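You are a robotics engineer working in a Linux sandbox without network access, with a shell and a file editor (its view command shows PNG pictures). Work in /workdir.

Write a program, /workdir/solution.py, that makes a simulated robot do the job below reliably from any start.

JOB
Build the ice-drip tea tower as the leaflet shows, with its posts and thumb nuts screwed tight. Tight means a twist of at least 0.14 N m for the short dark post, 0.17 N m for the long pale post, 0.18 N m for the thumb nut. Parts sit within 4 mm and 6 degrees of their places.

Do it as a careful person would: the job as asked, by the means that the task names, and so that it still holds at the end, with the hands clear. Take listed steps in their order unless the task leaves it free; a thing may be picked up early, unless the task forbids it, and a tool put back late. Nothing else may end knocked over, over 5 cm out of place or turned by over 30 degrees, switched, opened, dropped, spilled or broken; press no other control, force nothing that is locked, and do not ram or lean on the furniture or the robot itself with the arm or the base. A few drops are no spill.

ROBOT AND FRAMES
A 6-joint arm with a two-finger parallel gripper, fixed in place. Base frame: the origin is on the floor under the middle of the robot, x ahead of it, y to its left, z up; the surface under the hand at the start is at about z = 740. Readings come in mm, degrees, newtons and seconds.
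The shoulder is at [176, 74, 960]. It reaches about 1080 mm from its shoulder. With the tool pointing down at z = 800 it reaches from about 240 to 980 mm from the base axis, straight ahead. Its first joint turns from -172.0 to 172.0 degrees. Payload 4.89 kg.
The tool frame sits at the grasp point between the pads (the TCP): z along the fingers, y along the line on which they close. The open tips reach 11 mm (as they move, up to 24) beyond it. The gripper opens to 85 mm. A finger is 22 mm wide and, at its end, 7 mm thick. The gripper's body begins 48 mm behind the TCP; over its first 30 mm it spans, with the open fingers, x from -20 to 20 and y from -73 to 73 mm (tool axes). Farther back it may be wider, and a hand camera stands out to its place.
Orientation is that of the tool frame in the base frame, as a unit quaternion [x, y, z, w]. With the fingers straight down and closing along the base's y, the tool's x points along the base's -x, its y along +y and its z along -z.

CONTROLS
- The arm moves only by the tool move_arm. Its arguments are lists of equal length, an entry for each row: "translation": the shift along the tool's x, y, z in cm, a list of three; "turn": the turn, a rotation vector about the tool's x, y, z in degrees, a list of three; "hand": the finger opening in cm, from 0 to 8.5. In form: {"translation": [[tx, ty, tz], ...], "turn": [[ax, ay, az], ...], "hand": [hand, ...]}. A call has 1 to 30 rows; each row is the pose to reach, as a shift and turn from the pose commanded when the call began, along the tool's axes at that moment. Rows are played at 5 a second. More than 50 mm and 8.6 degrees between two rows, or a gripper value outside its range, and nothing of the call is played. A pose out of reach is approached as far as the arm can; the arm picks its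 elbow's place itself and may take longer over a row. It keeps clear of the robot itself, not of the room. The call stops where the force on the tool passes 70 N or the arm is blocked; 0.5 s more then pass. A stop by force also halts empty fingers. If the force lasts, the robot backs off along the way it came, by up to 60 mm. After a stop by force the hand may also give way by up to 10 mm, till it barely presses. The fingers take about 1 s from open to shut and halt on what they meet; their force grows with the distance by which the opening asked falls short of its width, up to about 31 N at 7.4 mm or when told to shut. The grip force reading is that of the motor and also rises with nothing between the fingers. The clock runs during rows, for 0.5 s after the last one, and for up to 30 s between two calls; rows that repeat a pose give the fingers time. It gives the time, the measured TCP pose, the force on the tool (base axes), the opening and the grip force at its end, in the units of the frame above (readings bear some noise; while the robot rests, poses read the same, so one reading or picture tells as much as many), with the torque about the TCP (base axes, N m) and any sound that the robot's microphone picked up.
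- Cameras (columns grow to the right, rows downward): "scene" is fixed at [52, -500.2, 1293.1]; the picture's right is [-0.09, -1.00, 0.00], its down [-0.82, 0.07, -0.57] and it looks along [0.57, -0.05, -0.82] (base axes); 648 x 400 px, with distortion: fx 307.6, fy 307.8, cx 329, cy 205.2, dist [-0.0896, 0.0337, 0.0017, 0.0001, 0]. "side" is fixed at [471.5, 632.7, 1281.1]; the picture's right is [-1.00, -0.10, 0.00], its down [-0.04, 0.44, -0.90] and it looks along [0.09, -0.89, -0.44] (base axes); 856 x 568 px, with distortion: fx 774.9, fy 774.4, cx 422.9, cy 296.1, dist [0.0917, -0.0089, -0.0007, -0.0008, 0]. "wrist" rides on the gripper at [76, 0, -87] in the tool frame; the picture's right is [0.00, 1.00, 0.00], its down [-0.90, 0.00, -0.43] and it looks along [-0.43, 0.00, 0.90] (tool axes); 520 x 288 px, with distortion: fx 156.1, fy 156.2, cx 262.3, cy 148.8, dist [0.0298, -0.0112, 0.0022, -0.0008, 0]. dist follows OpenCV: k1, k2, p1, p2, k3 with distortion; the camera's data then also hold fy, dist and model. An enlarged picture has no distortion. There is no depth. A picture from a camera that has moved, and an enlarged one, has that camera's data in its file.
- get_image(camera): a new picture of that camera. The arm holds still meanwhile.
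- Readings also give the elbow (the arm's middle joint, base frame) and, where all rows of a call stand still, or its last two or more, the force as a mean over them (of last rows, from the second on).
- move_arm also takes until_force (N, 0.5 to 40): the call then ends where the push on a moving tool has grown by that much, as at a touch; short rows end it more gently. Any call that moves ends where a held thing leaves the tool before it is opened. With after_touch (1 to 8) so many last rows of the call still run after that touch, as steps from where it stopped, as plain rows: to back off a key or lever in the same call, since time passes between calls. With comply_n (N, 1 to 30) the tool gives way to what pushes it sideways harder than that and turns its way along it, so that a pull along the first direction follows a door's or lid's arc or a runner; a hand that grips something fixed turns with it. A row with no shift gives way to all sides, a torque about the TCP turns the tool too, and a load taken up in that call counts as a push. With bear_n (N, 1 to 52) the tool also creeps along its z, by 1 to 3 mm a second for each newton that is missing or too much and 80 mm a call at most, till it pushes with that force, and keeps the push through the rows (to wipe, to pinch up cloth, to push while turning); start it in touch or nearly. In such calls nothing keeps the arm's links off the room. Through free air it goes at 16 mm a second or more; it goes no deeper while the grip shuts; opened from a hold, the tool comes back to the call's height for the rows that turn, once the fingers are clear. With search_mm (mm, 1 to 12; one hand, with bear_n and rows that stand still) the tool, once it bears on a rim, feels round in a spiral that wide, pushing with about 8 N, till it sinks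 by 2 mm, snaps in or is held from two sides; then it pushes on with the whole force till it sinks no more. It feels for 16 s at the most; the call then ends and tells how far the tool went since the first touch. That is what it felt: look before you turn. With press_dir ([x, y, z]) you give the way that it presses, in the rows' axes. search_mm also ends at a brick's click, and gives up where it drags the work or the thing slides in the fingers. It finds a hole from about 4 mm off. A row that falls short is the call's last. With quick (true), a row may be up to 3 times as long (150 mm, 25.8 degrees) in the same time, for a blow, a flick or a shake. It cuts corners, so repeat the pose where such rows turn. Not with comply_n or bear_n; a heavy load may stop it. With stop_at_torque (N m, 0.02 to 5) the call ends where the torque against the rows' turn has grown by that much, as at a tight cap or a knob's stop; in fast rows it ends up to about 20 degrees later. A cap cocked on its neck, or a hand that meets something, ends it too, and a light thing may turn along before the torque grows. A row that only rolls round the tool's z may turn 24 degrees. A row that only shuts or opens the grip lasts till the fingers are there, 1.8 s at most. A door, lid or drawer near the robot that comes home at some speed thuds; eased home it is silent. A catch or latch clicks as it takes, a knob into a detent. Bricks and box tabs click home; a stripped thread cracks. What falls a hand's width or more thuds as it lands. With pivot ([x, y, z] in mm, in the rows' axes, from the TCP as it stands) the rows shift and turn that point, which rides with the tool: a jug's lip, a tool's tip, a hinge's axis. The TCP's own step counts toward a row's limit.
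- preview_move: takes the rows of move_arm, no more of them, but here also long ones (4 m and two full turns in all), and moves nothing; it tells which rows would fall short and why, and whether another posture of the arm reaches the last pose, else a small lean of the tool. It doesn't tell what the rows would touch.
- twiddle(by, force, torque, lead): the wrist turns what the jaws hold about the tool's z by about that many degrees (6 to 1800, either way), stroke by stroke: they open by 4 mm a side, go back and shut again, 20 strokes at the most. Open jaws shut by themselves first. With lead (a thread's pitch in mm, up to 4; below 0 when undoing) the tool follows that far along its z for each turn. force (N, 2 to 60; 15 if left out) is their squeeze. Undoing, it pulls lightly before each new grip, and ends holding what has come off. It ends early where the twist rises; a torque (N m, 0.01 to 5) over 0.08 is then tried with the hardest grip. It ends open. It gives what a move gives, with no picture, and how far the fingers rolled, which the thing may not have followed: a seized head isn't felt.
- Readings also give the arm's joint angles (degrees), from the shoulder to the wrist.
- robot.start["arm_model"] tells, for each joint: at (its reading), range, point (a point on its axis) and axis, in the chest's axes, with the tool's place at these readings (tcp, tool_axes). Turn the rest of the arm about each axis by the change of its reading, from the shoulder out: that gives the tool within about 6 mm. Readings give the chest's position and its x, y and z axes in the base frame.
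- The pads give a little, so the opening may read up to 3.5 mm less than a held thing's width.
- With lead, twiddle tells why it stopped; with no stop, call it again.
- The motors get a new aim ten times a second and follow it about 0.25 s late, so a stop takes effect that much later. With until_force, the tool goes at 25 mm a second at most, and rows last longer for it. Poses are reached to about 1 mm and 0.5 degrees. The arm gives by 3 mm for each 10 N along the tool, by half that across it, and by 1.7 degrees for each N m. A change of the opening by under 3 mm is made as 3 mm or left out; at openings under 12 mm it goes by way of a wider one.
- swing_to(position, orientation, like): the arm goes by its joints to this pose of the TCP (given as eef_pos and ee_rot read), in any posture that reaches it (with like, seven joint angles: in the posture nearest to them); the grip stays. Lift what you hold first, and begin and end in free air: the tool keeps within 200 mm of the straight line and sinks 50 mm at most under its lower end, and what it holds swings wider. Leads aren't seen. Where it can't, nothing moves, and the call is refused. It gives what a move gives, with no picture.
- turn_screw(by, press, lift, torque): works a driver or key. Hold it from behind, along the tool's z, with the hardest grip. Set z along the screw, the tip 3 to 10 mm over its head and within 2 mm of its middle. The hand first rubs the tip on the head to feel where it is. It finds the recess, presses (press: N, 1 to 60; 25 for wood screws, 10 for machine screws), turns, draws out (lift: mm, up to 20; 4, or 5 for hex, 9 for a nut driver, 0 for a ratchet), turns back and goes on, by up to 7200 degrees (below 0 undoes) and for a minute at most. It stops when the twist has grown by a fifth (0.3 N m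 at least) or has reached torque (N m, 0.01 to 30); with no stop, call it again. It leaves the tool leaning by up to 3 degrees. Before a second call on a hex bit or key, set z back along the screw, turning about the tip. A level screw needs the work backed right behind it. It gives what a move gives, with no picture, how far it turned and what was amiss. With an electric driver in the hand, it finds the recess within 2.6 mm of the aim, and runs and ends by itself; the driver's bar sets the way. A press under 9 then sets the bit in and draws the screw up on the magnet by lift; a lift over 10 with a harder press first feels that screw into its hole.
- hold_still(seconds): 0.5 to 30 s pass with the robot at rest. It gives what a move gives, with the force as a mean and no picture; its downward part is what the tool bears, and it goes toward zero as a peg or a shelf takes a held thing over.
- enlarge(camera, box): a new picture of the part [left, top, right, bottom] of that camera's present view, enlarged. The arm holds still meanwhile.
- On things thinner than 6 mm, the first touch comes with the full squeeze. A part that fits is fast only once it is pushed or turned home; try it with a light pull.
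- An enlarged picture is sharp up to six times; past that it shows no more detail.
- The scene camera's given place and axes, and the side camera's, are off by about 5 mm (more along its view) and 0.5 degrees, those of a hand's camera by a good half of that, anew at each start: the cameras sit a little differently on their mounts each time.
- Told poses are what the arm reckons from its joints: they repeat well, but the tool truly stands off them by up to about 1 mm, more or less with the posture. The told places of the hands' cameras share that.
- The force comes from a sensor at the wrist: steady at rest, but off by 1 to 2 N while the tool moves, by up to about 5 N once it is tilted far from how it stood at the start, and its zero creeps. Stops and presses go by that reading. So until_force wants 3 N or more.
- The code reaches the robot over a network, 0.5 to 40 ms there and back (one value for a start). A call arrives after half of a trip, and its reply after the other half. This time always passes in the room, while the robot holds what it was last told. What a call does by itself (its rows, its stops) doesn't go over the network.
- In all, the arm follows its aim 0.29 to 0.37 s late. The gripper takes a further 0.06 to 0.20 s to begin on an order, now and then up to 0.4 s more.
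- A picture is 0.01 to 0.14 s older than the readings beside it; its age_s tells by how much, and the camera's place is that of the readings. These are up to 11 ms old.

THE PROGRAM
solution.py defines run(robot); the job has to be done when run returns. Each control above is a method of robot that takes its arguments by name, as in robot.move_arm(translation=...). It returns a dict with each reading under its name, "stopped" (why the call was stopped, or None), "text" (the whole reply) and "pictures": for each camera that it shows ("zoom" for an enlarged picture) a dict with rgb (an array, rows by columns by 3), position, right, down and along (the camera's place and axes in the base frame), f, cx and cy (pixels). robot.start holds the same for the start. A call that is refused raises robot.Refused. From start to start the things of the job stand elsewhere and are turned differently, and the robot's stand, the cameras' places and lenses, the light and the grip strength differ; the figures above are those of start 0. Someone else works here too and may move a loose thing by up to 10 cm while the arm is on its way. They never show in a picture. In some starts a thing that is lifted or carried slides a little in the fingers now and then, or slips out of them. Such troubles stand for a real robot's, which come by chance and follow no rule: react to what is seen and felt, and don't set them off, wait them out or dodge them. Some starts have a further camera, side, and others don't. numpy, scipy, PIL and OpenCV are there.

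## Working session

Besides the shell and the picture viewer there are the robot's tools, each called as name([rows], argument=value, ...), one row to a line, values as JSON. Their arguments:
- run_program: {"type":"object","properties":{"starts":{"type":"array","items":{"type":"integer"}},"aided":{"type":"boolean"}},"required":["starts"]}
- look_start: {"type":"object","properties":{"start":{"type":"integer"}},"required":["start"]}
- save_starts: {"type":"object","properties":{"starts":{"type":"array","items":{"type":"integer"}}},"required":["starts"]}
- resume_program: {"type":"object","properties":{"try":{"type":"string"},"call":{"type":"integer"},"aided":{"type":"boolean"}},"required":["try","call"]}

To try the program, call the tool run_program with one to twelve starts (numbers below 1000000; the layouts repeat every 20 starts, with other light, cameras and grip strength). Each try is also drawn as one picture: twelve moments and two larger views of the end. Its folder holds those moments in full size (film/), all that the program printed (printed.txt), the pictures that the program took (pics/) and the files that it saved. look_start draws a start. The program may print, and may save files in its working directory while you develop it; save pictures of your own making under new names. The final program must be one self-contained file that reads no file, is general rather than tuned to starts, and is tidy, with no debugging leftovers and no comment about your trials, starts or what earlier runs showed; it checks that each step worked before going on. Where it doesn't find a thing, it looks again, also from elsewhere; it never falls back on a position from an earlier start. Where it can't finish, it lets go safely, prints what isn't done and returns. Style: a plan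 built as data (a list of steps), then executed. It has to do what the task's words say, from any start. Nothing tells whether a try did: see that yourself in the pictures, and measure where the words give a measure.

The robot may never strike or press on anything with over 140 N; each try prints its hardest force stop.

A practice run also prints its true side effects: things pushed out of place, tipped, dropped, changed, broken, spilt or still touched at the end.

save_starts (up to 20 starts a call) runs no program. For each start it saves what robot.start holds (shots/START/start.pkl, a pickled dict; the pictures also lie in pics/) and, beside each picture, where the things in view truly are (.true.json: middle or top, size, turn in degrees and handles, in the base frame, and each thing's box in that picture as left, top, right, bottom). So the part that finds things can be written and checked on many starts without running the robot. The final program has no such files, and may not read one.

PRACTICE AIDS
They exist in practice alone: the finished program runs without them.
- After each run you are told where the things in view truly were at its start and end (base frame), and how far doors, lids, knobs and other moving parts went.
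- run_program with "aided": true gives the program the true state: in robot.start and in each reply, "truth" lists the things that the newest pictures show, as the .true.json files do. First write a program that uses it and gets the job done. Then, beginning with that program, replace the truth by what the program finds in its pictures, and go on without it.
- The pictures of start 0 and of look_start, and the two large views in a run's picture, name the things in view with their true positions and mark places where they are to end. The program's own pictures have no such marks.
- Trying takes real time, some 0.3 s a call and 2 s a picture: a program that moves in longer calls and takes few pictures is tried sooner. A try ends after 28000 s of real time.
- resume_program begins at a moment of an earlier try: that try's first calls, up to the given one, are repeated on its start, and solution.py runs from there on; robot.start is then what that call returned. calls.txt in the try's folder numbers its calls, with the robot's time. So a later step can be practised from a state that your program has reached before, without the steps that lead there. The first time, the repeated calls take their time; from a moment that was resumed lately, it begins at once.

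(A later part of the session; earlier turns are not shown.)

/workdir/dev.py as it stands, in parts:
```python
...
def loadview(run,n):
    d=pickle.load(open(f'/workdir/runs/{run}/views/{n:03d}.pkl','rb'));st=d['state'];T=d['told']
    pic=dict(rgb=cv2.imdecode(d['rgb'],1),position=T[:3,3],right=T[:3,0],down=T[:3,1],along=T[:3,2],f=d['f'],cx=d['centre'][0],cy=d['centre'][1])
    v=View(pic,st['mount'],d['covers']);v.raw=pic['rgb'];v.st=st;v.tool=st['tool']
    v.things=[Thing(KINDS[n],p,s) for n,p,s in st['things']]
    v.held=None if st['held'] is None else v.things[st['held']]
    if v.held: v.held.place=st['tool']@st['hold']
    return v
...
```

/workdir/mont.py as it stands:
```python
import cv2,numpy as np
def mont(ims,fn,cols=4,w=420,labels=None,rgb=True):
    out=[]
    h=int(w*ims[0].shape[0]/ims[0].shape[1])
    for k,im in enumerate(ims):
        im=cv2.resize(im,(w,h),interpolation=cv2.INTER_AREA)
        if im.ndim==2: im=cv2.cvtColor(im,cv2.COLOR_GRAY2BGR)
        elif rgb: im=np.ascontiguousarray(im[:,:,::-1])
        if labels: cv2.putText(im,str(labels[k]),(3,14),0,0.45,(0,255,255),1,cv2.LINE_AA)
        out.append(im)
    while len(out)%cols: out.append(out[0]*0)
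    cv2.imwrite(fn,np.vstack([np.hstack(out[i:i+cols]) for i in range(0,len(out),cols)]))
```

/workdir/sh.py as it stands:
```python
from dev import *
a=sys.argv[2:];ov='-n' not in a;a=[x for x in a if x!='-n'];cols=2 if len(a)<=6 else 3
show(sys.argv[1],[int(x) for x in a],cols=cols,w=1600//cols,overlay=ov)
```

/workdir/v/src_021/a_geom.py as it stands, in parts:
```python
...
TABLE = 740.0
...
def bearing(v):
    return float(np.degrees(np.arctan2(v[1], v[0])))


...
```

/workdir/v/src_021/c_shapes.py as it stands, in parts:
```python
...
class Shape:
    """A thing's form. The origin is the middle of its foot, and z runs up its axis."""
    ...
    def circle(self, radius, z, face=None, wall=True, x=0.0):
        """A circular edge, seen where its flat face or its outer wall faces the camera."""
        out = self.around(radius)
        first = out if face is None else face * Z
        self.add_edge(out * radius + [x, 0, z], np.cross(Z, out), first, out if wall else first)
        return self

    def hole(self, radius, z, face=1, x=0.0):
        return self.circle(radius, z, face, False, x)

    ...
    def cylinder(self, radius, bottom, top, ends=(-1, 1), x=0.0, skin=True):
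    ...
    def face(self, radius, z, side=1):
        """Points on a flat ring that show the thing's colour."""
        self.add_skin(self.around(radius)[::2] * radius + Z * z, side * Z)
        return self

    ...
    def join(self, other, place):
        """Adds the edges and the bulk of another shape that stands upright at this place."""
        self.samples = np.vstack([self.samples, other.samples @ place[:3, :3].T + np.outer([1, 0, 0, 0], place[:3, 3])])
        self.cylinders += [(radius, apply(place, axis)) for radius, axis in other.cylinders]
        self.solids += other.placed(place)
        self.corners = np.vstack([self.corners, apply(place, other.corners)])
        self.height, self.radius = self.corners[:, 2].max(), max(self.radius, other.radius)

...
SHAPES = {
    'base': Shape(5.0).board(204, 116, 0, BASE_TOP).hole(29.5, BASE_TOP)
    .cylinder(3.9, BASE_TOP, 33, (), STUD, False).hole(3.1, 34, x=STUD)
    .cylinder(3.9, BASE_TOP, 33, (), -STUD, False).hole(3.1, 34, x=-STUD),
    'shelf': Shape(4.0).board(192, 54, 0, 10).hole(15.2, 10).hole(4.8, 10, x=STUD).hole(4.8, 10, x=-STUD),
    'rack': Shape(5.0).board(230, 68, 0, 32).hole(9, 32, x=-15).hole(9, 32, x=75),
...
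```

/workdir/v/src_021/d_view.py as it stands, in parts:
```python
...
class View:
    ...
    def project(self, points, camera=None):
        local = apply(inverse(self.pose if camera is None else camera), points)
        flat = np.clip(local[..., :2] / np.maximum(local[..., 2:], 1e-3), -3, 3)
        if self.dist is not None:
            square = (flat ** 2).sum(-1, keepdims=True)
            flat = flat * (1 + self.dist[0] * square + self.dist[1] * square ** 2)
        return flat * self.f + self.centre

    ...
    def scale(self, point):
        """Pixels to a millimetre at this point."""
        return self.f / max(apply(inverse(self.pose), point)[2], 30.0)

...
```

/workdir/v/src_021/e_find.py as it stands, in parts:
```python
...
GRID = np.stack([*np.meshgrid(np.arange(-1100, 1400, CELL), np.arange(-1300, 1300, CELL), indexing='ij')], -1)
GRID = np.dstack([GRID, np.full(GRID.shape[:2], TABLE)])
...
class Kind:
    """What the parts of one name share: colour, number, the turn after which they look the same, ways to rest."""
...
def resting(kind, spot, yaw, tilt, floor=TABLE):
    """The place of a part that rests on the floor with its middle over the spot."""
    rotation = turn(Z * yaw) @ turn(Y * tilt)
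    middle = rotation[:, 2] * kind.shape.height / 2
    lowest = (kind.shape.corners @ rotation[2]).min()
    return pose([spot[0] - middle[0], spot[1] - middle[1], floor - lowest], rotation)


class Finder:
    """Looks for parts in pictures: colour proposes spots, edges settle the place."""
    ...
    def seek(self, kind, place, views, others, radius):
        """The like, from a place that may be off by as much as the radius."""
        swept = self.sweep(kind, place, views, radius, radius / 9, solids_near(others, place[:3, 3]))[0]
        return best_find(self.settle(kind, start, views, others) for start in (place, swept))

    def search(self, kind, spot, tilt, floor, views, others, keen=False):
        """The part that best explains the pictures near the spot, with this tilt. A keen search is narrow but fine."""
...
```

```bash
cd /workdir && grep -n "put beaker" -A75 runs/021_start70/log.txt | cut -c1-220
```

```text
104:[ 347.4 c123 p43] > put beaker
105-[ 347.4 c123 p43]  > choose beaker
106-[ 347.4 c123 p43]  < choose (<grasp beaker yaw313 lean0 skew0 open76 along0>,None) 
107-[ 347.4 c123 p43]  > take <grasp beaker yaw313 lean0 skew0 open76 along0>
108-[ 352.0 c125 p44]     confirm view44 True <beaker [ 735.2 -418.   773. ] tilt0 s0.61> moved [ 0.9 -0.6  0. ] 0.0 TRUE d[-0.2  1.   0. ] tilt0
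109-[ 353.3 c127 p45]     confirm view45 False <beaker [ 735.2 -418.   773. ] tilt0 s0.61> moved [0. 0. 0.] 0.0 
110-[ 353.3 c127 p45]  < take False 
111-[ 353.3 c127 p45]  > find_again <beaker [ 735.2 -418.   773. ] tilt0 s0.61>
112-[ 354.5 c128 p45]   > look_for <<run_path>.Kind object at 0x7f9f1713a4e0> [ 735.18 -417.96  773.  ] (T[ 735.2 -418.   740. ]) 170
113-[ 360.4 c132 p47]      locate beaker (view46,view47) (<beaker [ 754.1 -350.4  773. ] tilt180 s0.58>) TRUE d[-0.1  0.4  0. ] tilt0
114-[ 377.1 c139 p50]      locate closer (view48,view49,view50) (<beaker [ 754.7 -350.5  773. ] tilt180 s0.48>) TRUE d[-0.7  0.5  0. ] tilt0
115-[ 377.1 c139 p50]   < look_for True cpu7.3
116-[ 377.1 c139 p50]  < find_again None cpu7.3
117-[ 377.1 c139 p50]  > choose beaker
118-[ 377.1 c139 p50]  < choose (<grasp beaker yaw78 lean36 skew144 open76 along0>,T[ 443.2 -292.8  768. ]) cpu18.7
119-[ 377.1 c139 p50]  > take <grasp beaker yaw78 lean36 skew144 open76 along0>
120-[ 401.8 c141 p51]     confirm view51 True <beaker [ 754.5 -350.3  773. ] tilt180 s0.47> moved [-0.2  0.1  0. ] 0.0 TRUE d[-0.5  0.3  0. ] tilt0
121-[ 403.1 c143 p52]     confirm view52 True <beaker [ 754.4 -350.2  773. ] tilt180 s0.41> moved [-0.1  0.1  0. ] 0.0 TRUE d[-0.4  0.2  0. ] tilt0
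122-[ 406.8 c144 p52]     . move 14 hand 76.0 {'until_force': 5}   [ 752.8 -358.3  769.3] F [-0.4 -0.2  0.3] op 76.5 0.0 
123-[ 406.8 c145 p53]     confirm view53 True <beaker [ 754.3 -350.3  773. ] tilt180 s0.33> moved [-0.1 -0.1  0. ] 0.0 TRUE d[-0.3  0.3  0. ] tilt0
124-[ 408.9 c146 p53]     . move 1 hand 47.0    [ 752.8 -358.3  769.4] F [-0.6  0.   0.5] op 55.1 31.2 
125-[ 408.9 c146 p53]  < take True 
126-[ 410.2 c147 p53]  > park (T[ 443.2 -292.8  768. ],T[ 460. -640.  740.],T[800.  60. 740.],T[ 440. -260.  740.],T[ 740. -400.  740.],T[880. -20. 740.])
127-[ 417.3 c150 p54]     track view54 change [ 0.  0. -0.] [0. 0.] sup 0.05 z53.1 tilt90.0 TRUE d[ 0.1 -0.  -0. ] tilt90
128-[ 421.2 c152 p54]     . move 15 hand 47.0 {'until_force': 4} stopped in row 11: TOUCH  [ 439.3 -256.4  775.9] F [-0.7 -0.1  0.1] op 55.1 31.3 
129-[ 422.9 c153 p54]     . move 1 hand 58.0    [ 439.4 -256.4  775.9] F [-0.5  0.  -0.1] op 58.1 0.1 
130-[ 424.2 c154 p54]     . move 1 hand 68.0    [ 439.4 -256.4  775.9] F [-1.  -0.1  0.1] op 68.0 0.1 
131-[ 426.0 c155 p54]  > find_again <beaker [ 440. -260.  768.] tilt90 s0.33>
132-[ 426.9 c156 p54]   > look_for <<run_path>.Kind object at 0x7f9f1713a4e0> [ 440. -260.  768.] (T[ 443.2 -292.8  768. ]) 170
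133-[ 432.9 c160 p56]      locate beaker (view55,view56) (<beaker [ 439.  -259.6  768. ] tilt90 s0.48>) TRUE d[ 0.  -0.4 -1. ] tilt90
134-[ 449.4 c167 p59]      locate closer (view57,view58,view59) (<beaker [ 439.2 -260.7  768. ] tilt90 s0.60>) TRUE d[-0.2  0.7 -1. ] tilt90
135-[ 449.4 c167 p59]   < look_for True cpu7.0
136-[ 449.4 c167 p59]  < find_again None cpu7.0
137-[ 449.4 c167 p59]  > choose beaker
138-[ 449.4 c167 p59]  < choose (<grasp beaker yaw-84 lean-45 skew45 open76 along0>,T[ 440. -260.  740.]) cpu1.8
139-[ 449.4 c167 p59]  > take <grasp beaker yaw-84 lean-45 skew45 open76 along0>
140-[ 461.0 c170 p60]     confirm view60 True <beaker [ 439.5 -261.4  768. ] tilt90 s0.67> moved [ 0.3 -0.6  0. ] 0.0 TRUE d[-0.5  1.4 -1. ] tilt90
141-[ 462.4 c172 p61]     confirm view61 True <beaker [ 439.6 -261.7  768. ] tilt90 s0.65> moved [ 0.1 -0.3  0. ] -0.0 TRUE d[-0.6  1.7 -1. ] tilt90
142-[ 465.7 c173 p61]     . move 12 hand 76.0 {'until_force': 5}   [ 441.3 -277.8  769.8] F [ 0.  -0.3 -0.1] op 76.2 0.0 
143-[ 465.7 c174 p62]     confirm view62 True <beaker [ 439.3 -261.6  768. ] tilt90 s0.64> moved [-0.3  0.1  0. ] -0.0 TRUE d[-0.3  1.6 -1. ] tilt90
144-[ 468.0 c175 p62]     . move 1 hand 47.0    [ 441.2 -277.9  769.9] F [ 0.  -0.3 -0.2] op 54.7 31.2 
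145-[ 468.0 c175 p62]  < take True 
146-[ 469.4 c176 p62]  > park (T[ 440. -260.  740.],T[ 440. -260.  740.],T[ 460. -640.  740.],T[800.  60. 740.],T[ 280. -740.  740.],T[ 460. -540.  740.])
147-[ 473.8 c178 p63]     track view63 change [-0.4 -0.2  0.5] [-0.1 -0. ] sup 0.70 z24.4 tilt0.5 TRUE d[ 0.3  0.5 -1.4] tilt0
148-[ 477.5 c180 p63]     . move 14 hand 47.0 {'until_force': 4} stopped in row 10: TOUCH  [ 439.2 -257.7  791.4] F [ 0.9  1.3 -0.1] op 54.7 31.8 
149-[ 479.1 c181 p63]     . move 1 hand 58.0    [ 439.5 -257.3  791.3] F [0.5 1.2 1.7] op 58.5 0.0 
150-[ 480.4 c182 p63]     . move 1 hand 68.0    [ 439.6 -257.3  791.3] F [0.4 0.8 1.8] op 68.3 0.1 
151-[ 482.0 c183 p63]  > choose beaker
152-[ 482.0 c183 p63]  < choose (<grasp beaker yaw311 lean0 skew0 open76 along0>,None) 
153-[ 482.0 c183 p63]  > take <grasp beaker yaw311 lean0 skew0 open76 along0>
154-[ 484.8 c185 p64]     confirm view64 True <beaker [ 440.8 -260.1  773. ] tilt0 s0.65> moved [ 0.8 -0.1  0. ] 0.0 TRUE d[-0.8  0.1  0. ] tilt0
155-[ 486.0 c187 p65]     confirm view65 True <beaker [ 440.6 -260.7  773. ] tilt0 s0.65> moved [-0.2 -0.6  0. ] 0.0 TRUE d[-0.6  0.7  0. ] tilt0
156-[ 488.3 c188 p65]     . move 7 hand 76.0 {'until_force': 5}   [ 441.4 -260.   801.7] F [-0.1  0.5  0.5] op 76.5 0.1 
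157-[ 488.3 c189 p66]     confirm view66 True <beaker [ 440.7 -260.7  773. ] tilt0 s0.62> moved [0.1 0.  0. ] 0.0 TRUE d[-0.7  0.7  0. ] tilt0
158-[ 490.6 c190 p66]     . move 1 hand 47.0    [ 441.3 -260.2  801.8] F [0.1 0.1 0.5] op 56.1 31.1 
159-[ 490.6 c190 p66]  < take True 
160-[ 492.0 c191 p66]  > insert beaker
161-[ 494.8 c193 p67]     track view67 change [ 0.1  0.  -0.4] [-0.2 -0.2] sup 0.72 z46.7 tilt0.4 TRUE d[-0.   1.5 -0.7] tilt0
162-[ 494.8 c193 p67]     tower (view67) True base moved [-0.3 -0.6] -0.16 TRUE d[-0.5  1.   0.5] tilt0
163-[ 499.4 c195 p67]     . move 18 hand 47.0 {'until_force': 4} stopped in row 14: TOUCH  [ 564.7 -383.2  819.9] F [ 0.8  0.2 -0.9] op 56.1 31.3 
164-[ 499.4 c196 p68]     track view68 change [ 0.5  0.  -0.3] [ 0.1 -0. ] sup 0.79 z18.8 tilt0.1 TRUE d[ 0.3  0.6 -0.8] tilt0
165-[ 501.4 c197 p68]    . move 1 hand 58.0    [ 564.8 -383.1  820. ] F [0.9 0.6 0.5] op 58.5 0.1 
166-[ 502.8 c198 p68]    . move 1 hand 68.0    [ 564.8 -383.2  820. ] F [0.6 0.7 0.5] op 68.3 0.1 
167-[ 511.9 c204 p70]    tower (view69,view70) True base moved [-0.   0.4] 0.14 TRUE d[-0.5  0.6  0.5] tilt0
168-[ 511.9 c204 p70]    member (view69,view70) beaker 0.69 on base [ 0.8  0.2 18. ] tilt0.0 TRUE d[ 0.1 -0.2  0. ] tilt0
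169-[ 511.9 c204 p70]    member (view69,view70) beaker 0.70 on base [ 0.7  0.3 18.5] tilt0.1 TRUE d[ 0.2 -0.2 -0.5] tilt0
170-[ 511.9 c204 p70] < put None cpu38.1
171-[ 511.9 c204 p70] > put lower shelf
172-[ 511.9 c204 p70]  > choose lower shelf
173-[ 511.9 c204 p70]  < choose (<grasp shelf yaw33 lean0 skew0 open74 along0>,None) 
174-[ 511.9 c204 p70]  > take <grasp shelf yaw33 lean0 skew0 open74 along0>
175-[ 514.7 c206 p71]     confirm view71 True <shelf [ 778.  -242.3  757. ] tilt0 s0.87> moved [ 0.7 -0.4  0. ] -0.1 TRUE d[0.  0.3 0. ] tilt0
176-[ 516.4 c208 p72]     confirm view72 True <shelf [ 778.4 -242.3  757. ] tilt0 s0.85> moved [ 0.4 -0.   0. ] -0.1 TRUE d[-0.4  0.3  0. ] tilt0
177-[ 518.2 c209 p72]     . move 5 hand 74.0 {'until_force': 5}   [ 778.5 -242.4  768.1] F [0.1 0.3 0.3] op 74.5 0.1 
178-[ 518.2 c210 p73]     confirm view73 True <shelf [ 778.2 -242.3  757. ] tilt0 s0.86> moved [-0.1  0.   0. ] 0.0 TRUE d[-0.2  0.3  0. ] tilt0
179-[ 520.5 c211 p73]     . move 1 hand 45.0    [ 778.9 -242.7  768.3] F [0.4 0.1 0.7] op 54.1 31.1 
```

```bash
cd /workdir && cat > t50.py <<'E'
# crops around a point for several run:view
from dev import *
ims=[];labs=[]
for a in sys.argv[1:]:
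    run,ns,xy=a.split(':');xy=np.array([*map(float,xy.split(',')),773][:3])
    for n in ns.split(','):
        v=loadview(run,int(n));z=3
        im=cv2.resize((255*np.clip(v.raw/255*1.4,0,1)**0.85).astype(np.uint8),None,fx=z,fy=z,interpolation=cv2.INTER_CUBIC)
        c=(v.project(xy)+0.5)*z;r=55*v.scale(xy)*z
        ims.append(cv2.resize(cv2.getRectSubPix(im,(int(2*r),int(2*r)),tuple(map(float,c))),(400,400)));labs.append(run[-7:]+':'+n)
mont(ims,'v/a.png',cols=4,w=400,labels=labs)
E
grep -n "beaker" runs/019_start60/log.txt | grep -E "locate|confirm" | cut -c1-200
```

```text
126:[ 270.7 c176 p64]    confirm view64 True <beaker [ 231.2 -487.9  773. ] tilt0 s0.62> moved [ 0.2 -1.7  0. ] 0.0 TRUE d[-0.2  0.9  0. ] tilt0
127:[ 271.8 c178 p65]    confirm view65 True <beaker [ 231.1 -488.   773. ] tilt0 s0.71> moved [-0.1 -0.2  0. ] 0.0 TRUE d[-0.1  1.   0. ] tilt0
129:[ 274.4 c180 p66]    confirm view66 True <beaker [ 231.  -487.9  773. ] tilt0 s0.67> moved [-0.   0.1  0. ] 0.0 TRUE d[-0.   0.9  0. ] tilt0
137:[ 293.4 c191 p68]     locate beaker (view67,view68) <beaker [ 259.8 -419.6  769.3] tilt90 s0.46> TRUE d[ 0.2 -0.4 -2.3] tilt90
140:[ 304.0 c194 p69]    confirm view69 True <beaker [ 259.8 -419.3  769.3] tilt90 s0.55> moved [-0.   0.3  0. ] -0.4 TRUE d[ 0.2 -0.7 -2.3] tilt90
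141:[ 305.3 c196 p70]    confirm view70 True <beaker [ 260.2 -419.7  769.3] tilt90 s0.55> moved [ 0.4 -0.4  0. ] -0.4 TRUE d[-0.2 -0.3 -2.3] tilt90
143:[ 308.2 c198 p71]    confirm view71 True <beaker [ 261.6 -424.4  769.3] tilt90 s0.39> moved [ 1.4 -4.7  0. ] 1.5 TRUE d[-1.6  4.4 -2.3] tilt90
151:[ 330.4 c210 p73]     locate beaker (view72,view73) <beaker [ 261.  -417.3  773. ] tilt0 s0.53> TRUE d[ 0.  -0.7  0. ] tilt180
156:[ 335.2 c212 p74]    confirm view74 True <beaker [ 261.5 -416.1  773. ] tilt0 s0.46> moved [0.5 1.2 0. ] 0.0 TRUE d[-0.5 -1.9  0. ] tilt180
157:[ 336.3 c214 p75]    confirm view75 True <beaker [ 261.7 -415.5  773. ] tilt0 s0.46> moved [0.2 0.6 0. ] 0.0 TRUE d[-0.7 -2.5  0. ] tilt180
159:[ 338.4 c216 p76]    confirm view76 True <beaker [ 261.5 -415.2  773. ] tilt0 s0.36> moved [-0.2  0.3  0. ] 0.0 TRUE d[-0.5 -2.8  0. ] tilt180
```

```bash
cd /workdir && python3 t50.py 021_start70:48,49,50,51:754,-350 021_start70:57,58,59,60:439,-260 019_start60:72,73,74,75:261,-417
```

```text
(no output)
```

View /workdir/v/a.png

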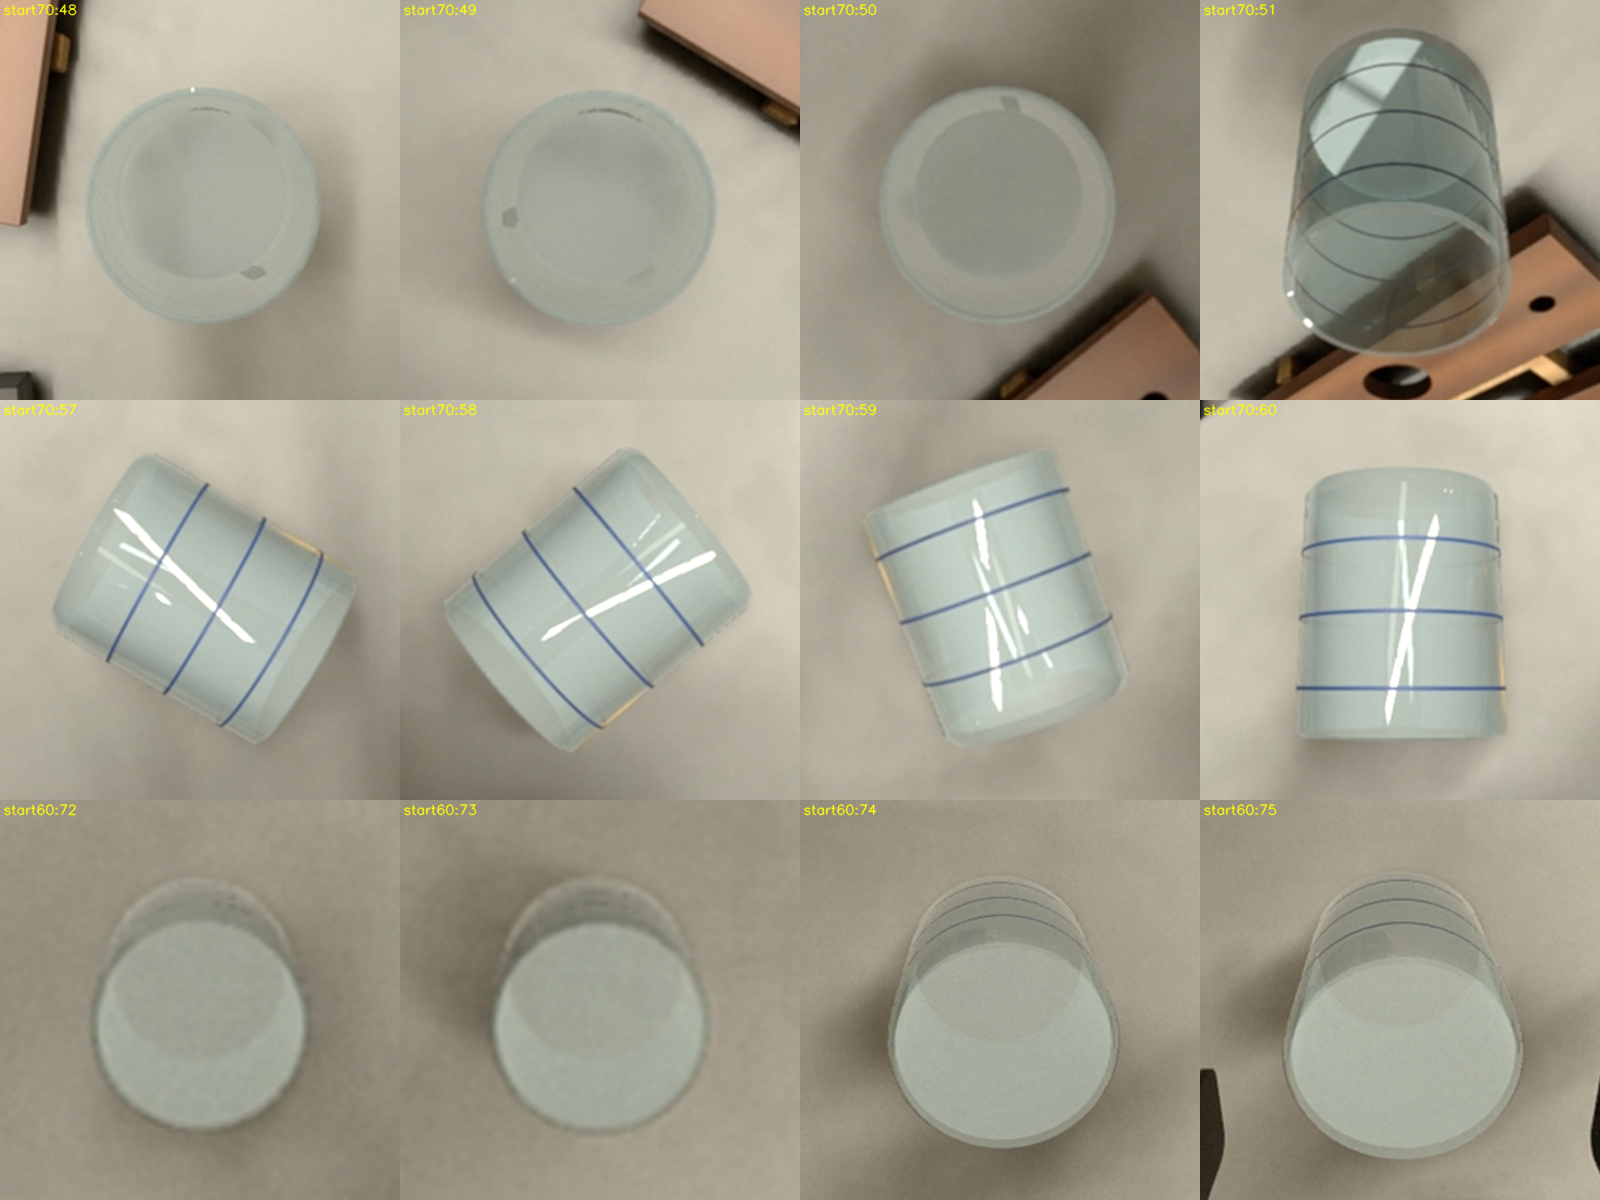

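```bash
cd /workdir && cat > t51.py <<'E'
from dev import *
import re
def shape(ch):
    if not ch: return SHAPES['beaker']
    s=Shape().cylinder(28,ch,66,(1,)).cylinder(28-ch,0,0.5,(-1,),skin=False).hole(25.8,66).face(12,66).face(12,0,-1)
    for z in (18,36,54): s.circle(27.9,z)
    return s
cases=[('021_start70',[46,47],(754,-350),0),('021_start70',[48,49,50],(754,-350),0),('021_start70',[51],(754,-350),0),('021_start70',[52],(754,-350),0),
 ('021_start70',[55,56],(439,-260),90),('021_start70',[57,58,59],(439,-260),90),('021_start70',[60],(439,-260),90),('021_start70',[61],(439,-260),90),
 ('019_start60',[67,68],(260,-420),90),('019_start60',[69],(260,-420),90),('019_start60',[70],(260,-420),90),
 ('019_start60',[72,73],(261,-418),180),('019_start60',[74],(261,-418),180),('019_start60',[75],(261,-418),180)]
for run in sorted(glob.glob('runs/021_*')):
    for l in open(run+'/log.txt'):
        if m:=re.search(r'confirm view(\d+) True <beaker \[(.*?)\] tilt0',l):
            cases.append((os.path.basename(run),[int(m[1])],tuple(map(float,m[2].split()[:2])),0));break
for run,ns,xy,tilt in cases:
    vs=[loadview(run,n) for n in ns];v=vs[-1];F=Finder(v.st['grey'],np.ones(GRID.shape[:2],bool));others=[t for t in v.things if t.name!='beaker']
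    out=[]
    for ch in (0,2,3):
        k=Kind('beaker','glass',1,0,(0,),shape=shape(ch))
        if tilt==90:
            b=F.search(k,np.array([*xy,768.]),90,TABLE,vs,others,True);yaw=bearing(b.place[:3,2])
            if ch==0: y0=yaw
            r=[F.seek(k,resting(k,xy,y0+a,90),vs,others,9) for a in (0,180)]
        else: r=[F.seek(k,resting(k,xy,0,a),vs,others,9) for a in (tilt,180-tilt)]
        out.append(' '.join(f'{t.score:.2f}' for t in r)+(f' y{y0:.0f}' if tilt==90 else ''))
    print(run,ns,tilt,' | '.join(out))
E
python3 t51.py
```

```text
021_start70 [46, 47] 0 0.53 0.58 | 0.49 0.54 | 0.49 0.49
021_start70 [48, 49, 50] 0 0.32 0.48 | 0.32 0.28 | 0.32 0.25
021_start70 [51] 0 0.63 0.47 | 0.63 0.48 | 0.64 0.49
021_start70 [52] 0 0.64 0.42 | 0.69 0.46 | 0.67 0.41
021_start70 [55, 56] 90 0.48 0.32 y-84 | 0.50 0.32 y-84 | 0.51 0.32 y-84
021_start70 [57, 58, 59] 90 0.60 0.48 y-84 | 0.60 0.47 y-84 | 0.58 0.48 y-84
021_start70 [60] 90 0.67 0.52 y-84 | 0.70 0.52 y-84 | 0.65 0.51 y-84
021_start70 [61] 90 0.65 0.46 y-86 | 0.74 0.53 y-86 | 0.68 0.46 y-86
019_start60 [67, 68] 90 0.47 0.40 y119 | 0.48 0.40 y119 | 0.49 0.40 y119
019_start60 [69] 90 0.65 0.41 y115 | 0.71 0.36 y115 | 0.65 0.41 y115
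019_start60 [70] 90 0.63 0.44 y115 | 0.73 0.35 y115 | 0.63 0.35 y115
019_start60 [72, 73] 180 0.47 0.54 | 0.60 0.53 | 0.55 0.53
019_start60 [74] 180 0.52 0.47 | 0.66 0.49 | 0.61 0.49
019_start60 [75] 180 0.53 0.47 | 0.67 0.51 | 0.58 0.50
021_start61 [47] 0 0.63 0.62 | 0.62 0.60 | 0.62 0.55
021_start63 [46] 0 0.69 0.65 | 0.69 0.67 | 0.69 0.64
021_start65 [59] 0 0.58 0.54 | 0.56 0.56 | 0.56 0.53
021_start70 [44] 0 0.60 0.59 | 0.59 0.61 | 0.59 0.57
021_start76 [47] 0 0.61 0.59 | 0.60 0.57 | 0.60 0.57
021_start77 [53] 0 0.60 0.60 | 0.59 0.60 | 0.59 0.56
021_start78 [42] 0 0.64 0.62 | 0.63 0.61 | 0.63 0.58
021_start79 [45] 0 0.60 0.59 | 0.59 0.60 | 0.59 0.59
```

```bash
cd /workdir && grep -n "put drip plate" -A40 runs/021_start76/log.txt | cut -c1-200; python3 sh.py 021_start76 101 102 103 104
```

```text
255:[ 785.6 c296 p97] > put drip plate
256-[ 785.6 c296 p97]  > choose drip plate
257-[ 785.6 c296 p97]  < choose (<grasp plate yaw290 lean0 skew0 open64 along0>,None) 
258-[ 785.6 c296 p97]  > take <grasp plate yaw290 lean0 skew0 open64 along0>
259-[ 790.9 c298 p98]     confirm view98 True <plate [ 366.3 -443.8  748. ] tilt0 s0.89> moved [ 0.2 -0.2  0. ] 0.0 TRUE d[-0.3 -0.2  0. ] tilt0
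260-[ 792.5 c300 p99]     confirm view99 True <plate [ 366.  -443.8  748. ] tilt0 s0.86> moved [-0.2  0.   0. ] 0.0 TRUE d[-0.  -0.2  0. ] tilt0
261-[ 794.1 c301 p99]     . move 4 hand 64.0 {'until_force': 5}   [ 366.4 -443.5  770.1] F [0.  0.1 0.9] op 63.6 0.0 
262-[ 794.1 c302 p100]     confirm view100 True <plate [ 366.3 -443.8  748. ] tilt0 s0.86> moved [ 0.3 -0.   0. ] 0.0 TRUE d[-0.3 -0.2  0. ] tilt0
263-[ 796.4 c303 p100]     . move 1 hand 35.0    [ 366.4 -443.5  770.3] F [0.1 0.2 1.2] op 43.5 25.6 
264-[ 796.4 c303 p100]  < take True 
265-[ 797.7 c304 p100]  > insert drip plate
266-[ 800.5 c306 p101]     track view101 change [ 0.1 -0.1  0.4] [-0.2  0.1] sup 0.77 z196.5 tilt0.2 TRUE d[-0.2 -0.5  0.5] tilt0
267-[ 800.5 c306 p101]     tower (view101) True base moved [ 0.2 -0.2] 0.05 TRUE d[-0.6 -0.6  0.5] tilt0
268-[ 805.3 c308 p101]     . move 17 hand 35.0 {'until_force': 4} stopped in row 14: TOUCH  [ 547.8 -463.3  938.6] F [0.4 0.  0.7] op 43.3 25.7 
269-[ 805.3 c309 p102]     track view102 change [ 0.1 -0.2  9. ] [0.  3.5] sup 0.93 z158.9 tilt3.4 TRUE d[-0.4 -1.   9.1] tilt0
270-[ 807.0 c311 p103]     track view103 change [ 0.1 -0.1  0. ] [ 0.1 -0. ] sup 0.32 z197.3 tilt0.2 TRUE d[ 0.2 -0.9  9.7] tilt3
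271-[ 807.0 c311 p103]     tower (view103) True base moved [-0.1  0. ] 0.06 TRUE d[-0.5 -0.6  0.5] tilt0
272-[ 812.6 c313 p103]     . move 17 hand 35.0 {'until_force': 4}   [ 547.3 -462.2  939.5] F [0.2 0.  2.8] op 43.3 25.1 
273-[ 812.6 c314 p104]     track view104 change [0.  0.1 0.6] [0.1 3.4] sup 0.70 z159.1 tilt3.6 TRUE d[-0.1 -1.5  9.9] tilt3
274-[ 814.2 c316 p105]     track view105 change [0. 0. 0.] [ 0. -0.] sup 0.29 z197.0 tilt0.3 TRUE d[ 0.2 -0.7 10. ] tilt7
275-[ 814.2 c316 p105]     tower (view105) True base moved [-0.1  0.1] -0.05 TRUE d[-0.4 -0.7  0.5] tilt0
276-[ 820.2 c318 p105]     . move 19 hand 35.0 {'until_force': 4}   [ 547.9 -460.3  941.3] F [-0.3  0.1  4. ] op 43.3 25.3 
277-[ 820.2 c319 p106]     track view106 change [-0.2 -0.   1.5] [0.1 7.2] sup 0.58 z159.7 tilt4.8 TRUE d[-0.1 -2.7 11.3] tilt8
278-[ 821.8 c321 p107]     track view107 change [-0.  0.  0.] [-0.  0.] sup 0.24 z197.1 tilt0.2 TRUE d[ 0.4 -0.7 11.9] tilt13
279-[ 821.8 c321 p107]     tower (view107) True base moved [ 0.1 -0. ] -0.0 TRUE d[-0.5 -0.7  0.5] tilt0
280-[ 827.4 c323 p107]     . move 17 hand 35.0 {'until_force': 4}   [ 548.  -459.5  941.9] F [-0.1 -0.7  2.7] op 43.3 25.0 
281-[ 827.4 c324 p108]     track view108 change [-0.   0.5  0.2] [-0.1 -0. ] sup 0.51 z160.2 tilt2.7 TRUE d[ 0.2 -2.1 11.8] tilt11
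282-[ 829.0 c326 p109]     track view109 change [0. 0. 0.] [-0. -0.] sup 0.22 z197.4 tilt0.1 TRUE d[-0.8 -0.8 11.6] tilt13
283-[ 829.0 c326 p109]     tower (view109) True base moved [0.  0.2] -0.01 TRUE d[-0.5 -0.8  0.5] tilt0
284-[ 834.6 c328 p109]     . move 17 hand 35.0 {'until_force': 4} stopped in row 17: TOUCH  [ 547.6 -457.9  943.7] F [ 0.2 -0.7  0.7] op 43.5 25.7 
285-[ 834.6 c329 p110]     track view110 change [ 0.2 -0.2 -0.2] [ 2.5 -1.4] sup 0.38 z162.9 tilt6.7 TRUE d[ 1.2 -0.3 12.1] tilt17
286-[ 836.3 c331 p111]     track view111 change [0. 0. 0.] [-0. -0.] sup 0.23 z197.1 tilt0.1 TRUE d[ 0.5 -1.5 11.9] tilt11
287-[ 836.3 c331 p111]     tower (view111) True base moved [-0.   0.1] 0.03 TRUE d[-0.5 -0.9  0.5] tilt0
288-[ 842.4 c333 p111]     . move 19 hand 35.0 {'until_force': 4}   [ 547.2 -460.2  941.3] F [-0.3 -0.2  0.3] op 43.5 25.3 
289-[ 842.4 c334 p112]     track view112 change [-0.4 -0.5 -0.2] [ 0.4 -0. ] sup 0.53 z159.8 tilt4.9 TRUE d[ 0.2 -1.9 11.3] tilt7
290-[ 842.4 c334 p112]   !! TROUBLE the plate does not go into its place
291-[ 842.4 c334 p112] > recover drip plate
292-[ 842.4 c334 p112]  > park (T[ 320. -540.  740.],T[ 580. -200.  740.],T[ 220. -580.  740.],T[ 660. -140.  740.],T[ 320. -420.  740.],T[800. -40. 740.])
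293-[ 846.2 c336 p113]     track view113 change [0. 0. 0.] [-0.  0.] sup 0.26 z25.5 tilt0.2 TRUE d[ 1.4 -0.1 11.5] tilt11
294-[ 851.1 c338 p113]     . move 15 hand 35.0 {'until_force': 4}   [ 318.9 -535.9  772.7] F [-0.1 -0.6  0.5] op 43.3 25.1 
295-[ 852.7 c339 p113]     . move 1 hand 46.0    [ 318.9 -535.9  772.7] F [-0.3 -0.6  0.4] op 46.3 0.0 
--
302:[ 876.2 c352 p117] > put drip plate
303-[ 876.2 c352 p117]  > choose drip plate
304-[ 876.2 c352 p117]  < choose (<grasp plate yaw281 lean0 skew0 open64 along0>,None) 
305-[ 876.2 c352 p117]  > take <grasp plate yaw281 lean0 skew0 open64 along0>
306-[ 879.7 c354 p118]     confirm view118 True <plate [ 321.1 -541.2  748. ] tilt0 s0.85> moved [-0.  -0.2  0. ] -0.0 TRUE d[-0.1  0.2  0. ] tilt0
307-[ 881.3 c356 p119]     confirm view119 True <plate [ 320.9 -541.1  748. ] tilt0 s0.81> moved [-0.2  0.1  0. ] -0.0 TRUE d[0.1 0.1 0. ] tilt0
308-[ 882.9 c357 p119]     . move 4 hand 64.0 {'until_force': 5}   [ 321.4 -541.1  771.6] F [-0.1 -0.4  0.7] op 64.4 0.1 
309-[ 882.9 c358 p120]     confirm view120 True <plate [ 320.9 -541.4  748. ] tilt0 s0.86> moved [-0.1 -0.2  0. ] -0.0 TRUE d[0.1 0.4 0. ] tilt0
310-[ 885.3 c359 p120]     . move 1 hand 35.0    [ 321.4 -541.1  771.6] F [0.  0.1 3. ] op 43.3 25.4 
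311-[ 885.3 c359 p120]  < take True 
312-[ 886.6 c360 p120]  > insert drip plate
313-[ 889.8 c362 p121]     track view121 change [ 0.2 -0.   0.4] [0.2 0.1] sup 0.75 z196.8 tilt0.3 TRUE d[ 0.4 -0.5  0.2] tilt0
314-[ 889.8 c362 p121]     tower (view121) True base moved [0.  0.3] -0.03 TRUE d[-0.6 -0.7  0.5] tilt0
315-[ 895.0 c364 p121]     . move 19 hand 35.0 {'until_force': 4} stopped in row 15: TOUCH  [ 546.8 -463.5  939.9] F [ 0.3 -0.2  1.3] op 43.3 24.9 
316-[ 895.0 c365 p122]     track view122 change [-0.3  0.  -0.1] [-0.   0.1] sup 0.83 z168.0 tilt0.1 TRUE d[ 0.2 -0.2  0. ] tilt0
317-[ 897.0 c366 p122]    . move 1 hand 46.0    [ 546.8 -463.5  939.9] F [0.1 0.1 0.8] op 46.3 0.0 
318-[ 898.1 c367 p122]    . move 1 hand 56.0    [ 546.8 -463.5  939.9] F [0.3 0.1 0.8] op 56.4 0.1 
319-[ 906.9 c373 p124]    tower (view123,view124) True base moved [ 0.  -0.1] 0.0 TRUE d[-0.7 -0.6  0.5] tilt0
320-[ 906.9 c373 p124]    member (view123,view124) plate 0.79 on base [  0.1  -0.5 168. ] tilt0.0 TRUE d[-0.1 -0.3  0. ] tilt0
321-[ 906.9 c373 p124]    member (view123,view124) plate 0.79 on base [ -0.1  -0.2 168.3] tilt1.7 TRUE d[ 0.1 -0.3 -0.3] tilt0
322-[ 906.9 c373 p124] > put upper shelf
323-[ 906.9 c373 p124]  > choose upper shelf
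324-[ 906.9 c373 p124]  < choose (<grasp shelf yaw42 lean0 skew0 open74 along0>,None) 
325-[ 906.9 c373 p124]  > take <grasp shelf yaw42 lean0 skew0 open74 along0>
326-[ 910.3 c375 p125]     confirm view125 True <shelf [ 723.6 -270.4  757. ] tilt0 s0.84> moved [-0.  -0.5  0. ] 0.2 TRUE d[ 0.4 -0.6  0. ] tilt0
327-[ 912.0 c377 p126]     confirm view126 True <shelf [ 723.6 -270.9  757. ] tilt0 s0.85> moved [-0.1 -0.4  0. ] -0.2 TRUE d[ 0.4 -0.1  0. ] tilt0
328-[ 913.8 c378 p126]     . move 5 hand 74.0 {'until_force': 5}   [ 723.3 -270.6  769.1] F [ 0.  -0.1  1.1] op 74.3 0.1 
329-[ 913.8 c379 p127]     confirm view127 True <shelf [ 723.9 -271.   757. ] tilt0 s0.84> moved [ 0.3 -0.1  0. ] 0.0 TRUE d[0.1 0.  0. ] tilt0
330-[ 916.1 c380 p127]     . move 1 hand 45.0    [ 723.3 -270.6  769.2] F [-0.1  0.2  1.1] op 54.0 25.3 
331-[ 916.1 c380 p127]  < take True 
332-[ 917.4 c381 p127]  > insert upper shelf
333-[ 924.2 c384 p128]     track view128 change [ 0.2 -0.2 -0.2] [-0.   0.1] sup 0.82 z247.9 tilt0.4 TRUE d[-0.  -0.8  0.1] tilt1
334-[ 924.2 c384 p128]     tower (view128) True base moved [0. 0.] -0.0 TRUE d[-0.7 -0.6  0.5] tilt0
335-[ 930.4 c386 p128]     . move 20 hand 45.0 {'until_force': 4} stopped in row 20: TOUCH  [ 546.8 -464.6  963.3] F [-0.2 -0.3  1. ] op 54.0 25.2 
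336-[ 930.4 c387 p129]     track view129 change [ 0.3 -0.6  0.3] [0.  0.1] sup 0.87 z206.0 tilt0.1 TRUE d[-0.6 -1.2  0. ] tilt0
337-[ 932.3 c388 p129]    . move 1 hand 56.0    [ 546.8 -464.6  963.4] F [-0.2 -0.5  0.4] op 56.0 0.1 
338-[ 933.4 c389 p129]    . move 1 hand 66.0    [ 546.8 -464.6  963.3] F [-0.1 -0.5  0.4] op 65.9 0.1 
339-[ 942.7 c395 p131]    tower (view130,view131) True base moved [-0.2 -0. ] -0.14 TRUE d[-0.5 -0.6  0.5] tilt0
340-[ 942.7 c395 p131]    member (view130,view131) shelf 0.85 on base [ -0.6  -1.  206. ] tilt0.0 TRUE d[-0.5 -0.5  0. ] tilt0
341-[ 942.7 c395 p131]    member (view130,view131) shelf 0.86 on base [ -0.7  -1.  205.7] tilt0.4 TRUE d[-0.5 -0.4  0.3] tilt0
342-[ 942.7 c395 p131] > put first nut
```

View /workdir/v/a.png

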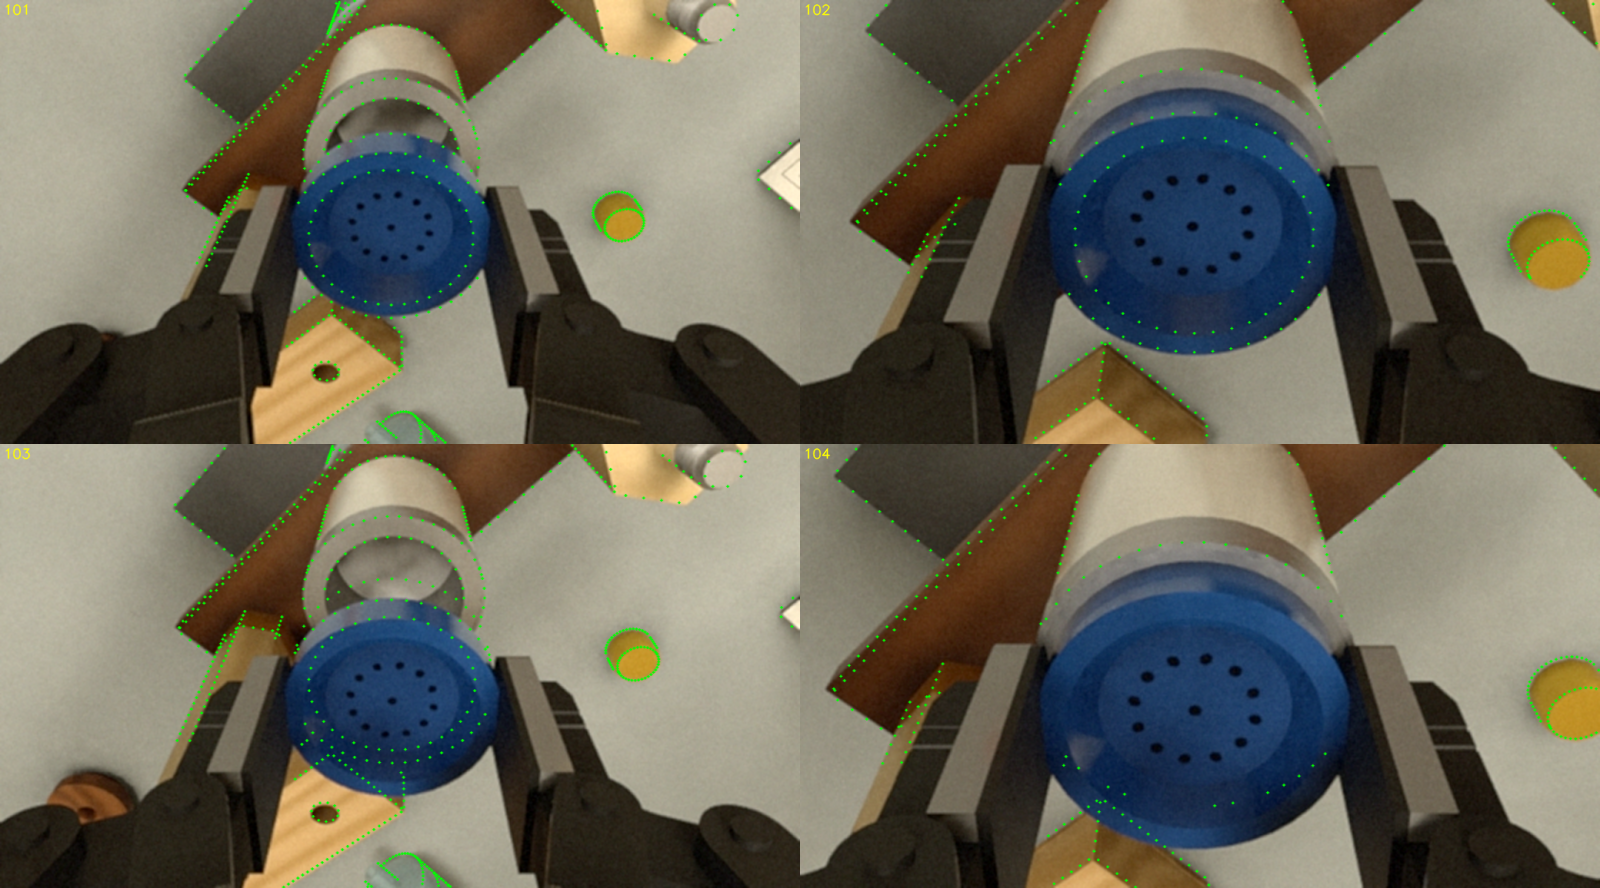

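```bash
cd /workdir && cat t33.py t34.py t22.py ed.py
```

```text
from dev import *
import re,types
from multiprocessing import Pool
cv2.setNumThreads(1)
def tracked(run):
    return [int(m[1]) for l in open(f'runs/{run}/log.txt') if (m:=re.search(r'track view(\d+)',l))]
def one(a):
    run,n=a
    v=loadview(run,n);part=v.held
    if part is None: return None
    h=types.SimpleNamespace(arm=types.SimpleNamespace(tool=v.tool),held=part,hold=v.st['hold'],room=Room(None),finder=Finder(v.st['grey'],np.ones((5,5),bool)))
    h.room.things=v.things;t0=time.process_time()
    c=[t for t in v.st['truth'] or () if t['name'].endswith(part.name) and np.linalg.norm(t['centre']-part.middle)<25]
    if not c: return None
    e0=c[0]['centre']-part.middle;p0=part.place.copy()
    Handler.follow_load(h,v);dt=time.process_time()-t0
    covers=solids_near(h.room.apart_from(part),part.middle);p1=part.place.copy();tilt=part.tilt;e1=c[0]['centre']-part.middle
    rng=np.random.default_rng(n);errs=[]
    for k in range(2):
        d=[rng.uniform(-1,1),0,rng.uniform(-8,0),0,rng.uniform(-5,5),0]
        h.hold=nudged(inverse(v.tool)@p1,PINCH,d);Handler.follow_load(h,v)
        errs.append((np.linalg.norm((part.place-p1)[:2,3]),abs((part.place-p1)[2,3]),d[2],d[4]))
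    return run,n,part.name,support(part.shape,p0,[v],covers)[0],support(part.shape,p1,[v],covers)[0],e0,e1,dt,tilt,c[0]['tilt'],errs,p1[2,3]
if __name__=='__main__':
    runs=[os.path.basename(d) for d in sorted(glob.glob('runs/01[45]_*'))]
    jobs=[(r,n) for r in runs for n in tracked(r)]
    with Pool(2) as P: R=[r for r in P.map(one,jobs,4) if r]
    pickle.dump(R,open('v/track.pkl','wb'))
    print(len(R),np.mean([r[7] for r in R]))
from dev import *
R=pickle.load(open('v/track.pkl','rb'))
for run,n,name,s0,s1,e0,e1,dt,tilt,tt,errs,z in R:
    if np.linalg.norm(e1)>2.2 or abs(tilt-tt)>1.7: print(run[4:],n,name,f's {s0:.2f}->{s1:.2f}',e0.round(1),e1.round(1),f'tilt {tilt:.1f} ({tt})')
for name in KINDS:
    E=np.array([e for r in R if r[2]==name for e in r[10]])
    if len(E): print(name,len(E),'xy err med/90/max',np.percentile(E[:,0],[50,90,100]),'z',np.percentile(E[:,1],[50,90,100]),'true rms',np.sqrt(np.mean([r[6]**2 for r in R if r[2]==name],0)),'sup',np.percentile([r[4] for r in R if r[2]==name],[0,50]))
# offline test of locate_tower / inspect / watch_load on recorded views
from dev import *
import re,dev
from multiprocessing import Pool
class R: pass
def builder(run,v):
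    r=R();r.start=pickle.load(open(f'runs/{run}/start.pkl','rb'));b=Builder(r)
    b.room.things+=v.things;b.built={k:v.things[i] for k,i in v.st['built'].items()}
    b.finder=Finder(v.st['grey'],np.ones(GRID.shape[:2],bool));b.arm.tool=v.tool;return b
def jobs(run):
    out=[]
    for l in open(f'runs/{run}/log.txt'):
        if m:=re.search(r'> put (.*)',l): step=m[1].strip()
        if m:=re.search(r'tower \((.*?)\)',l): out.append((run,step,[int(x) for x in re.findall(r'\d+',m[1])]))
    return out
def tru(v,name,p):
    c=[t for t in v.st['truth'] if t['name'].endswith(name) and np.linalg.norm(t['centre']-p)<25]
    return (c[0]['centre']-p).round(1) if c else None
def one(a):
    run,label,ns=a;step=[s for s in PLAN if s.label==label][0]
    vs=[loadview(run,n) for n in ns];v=vs[-1];b=builder(run,v);base=b.built['base'];p0=base.place.copy()
    sup=[];_s=support
    def spy(*a): r=_s(*a);sup.append(r);return r
    dev.support=spy;t0=time.process_time()
    if len(ns)==1:
        ok=b.locate_tower(step,vs,0.3);txt=''
    else:
        part=b.built.pop(label);b.tower_views=lambda s:vs;b.close_views=lambda *a:vs
        try: b.inspect(step,part);ok=True
        except Trouble as e: ok=str(e)
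        txt=f'part {max(s[0] for s in sup[2:-3]):.2f} free {max(s[0] for s in sup[-3:]):.2f} true {tru(v,part.name,part.middle)}'
    dev.support=_s
    return f"{run[4:]} {label:16s} {ns} {ok} {sup[0][0]:.2f}/{sup[0][1]} {sup[min(1,len(sup)-1)][0]:.2f} moved{(base.place-p0)[:2,3].round(1)} true{tru(v,'base',base.middle)} {txt} {time.process_time()-t0:.1f}s"
if __name__=='__main__':
    J=[j for r in sys.argv[1:] for j in jobs(r)]
    with Pool(2) as P:
        for t in P.map(one,J): print(t)
import glob
def _p(p): return p if '/' in p or p.endswith('.py') else glob.glob(f'/workdir/src/{p}*')[0]
def sub(p,a,b,count=1):
    p=_p(p); s=open(p).read(); assert a in s,(p,a); open(p,'w').write(s.replace(a,b,count))
def between(p,a,b,new):
    p=_p(p); s=open(p).read(); i=s.index(a); j=s.index(b,i) if b else len(s); open(p,'w').write(s[:i]+new+s[j:])
```

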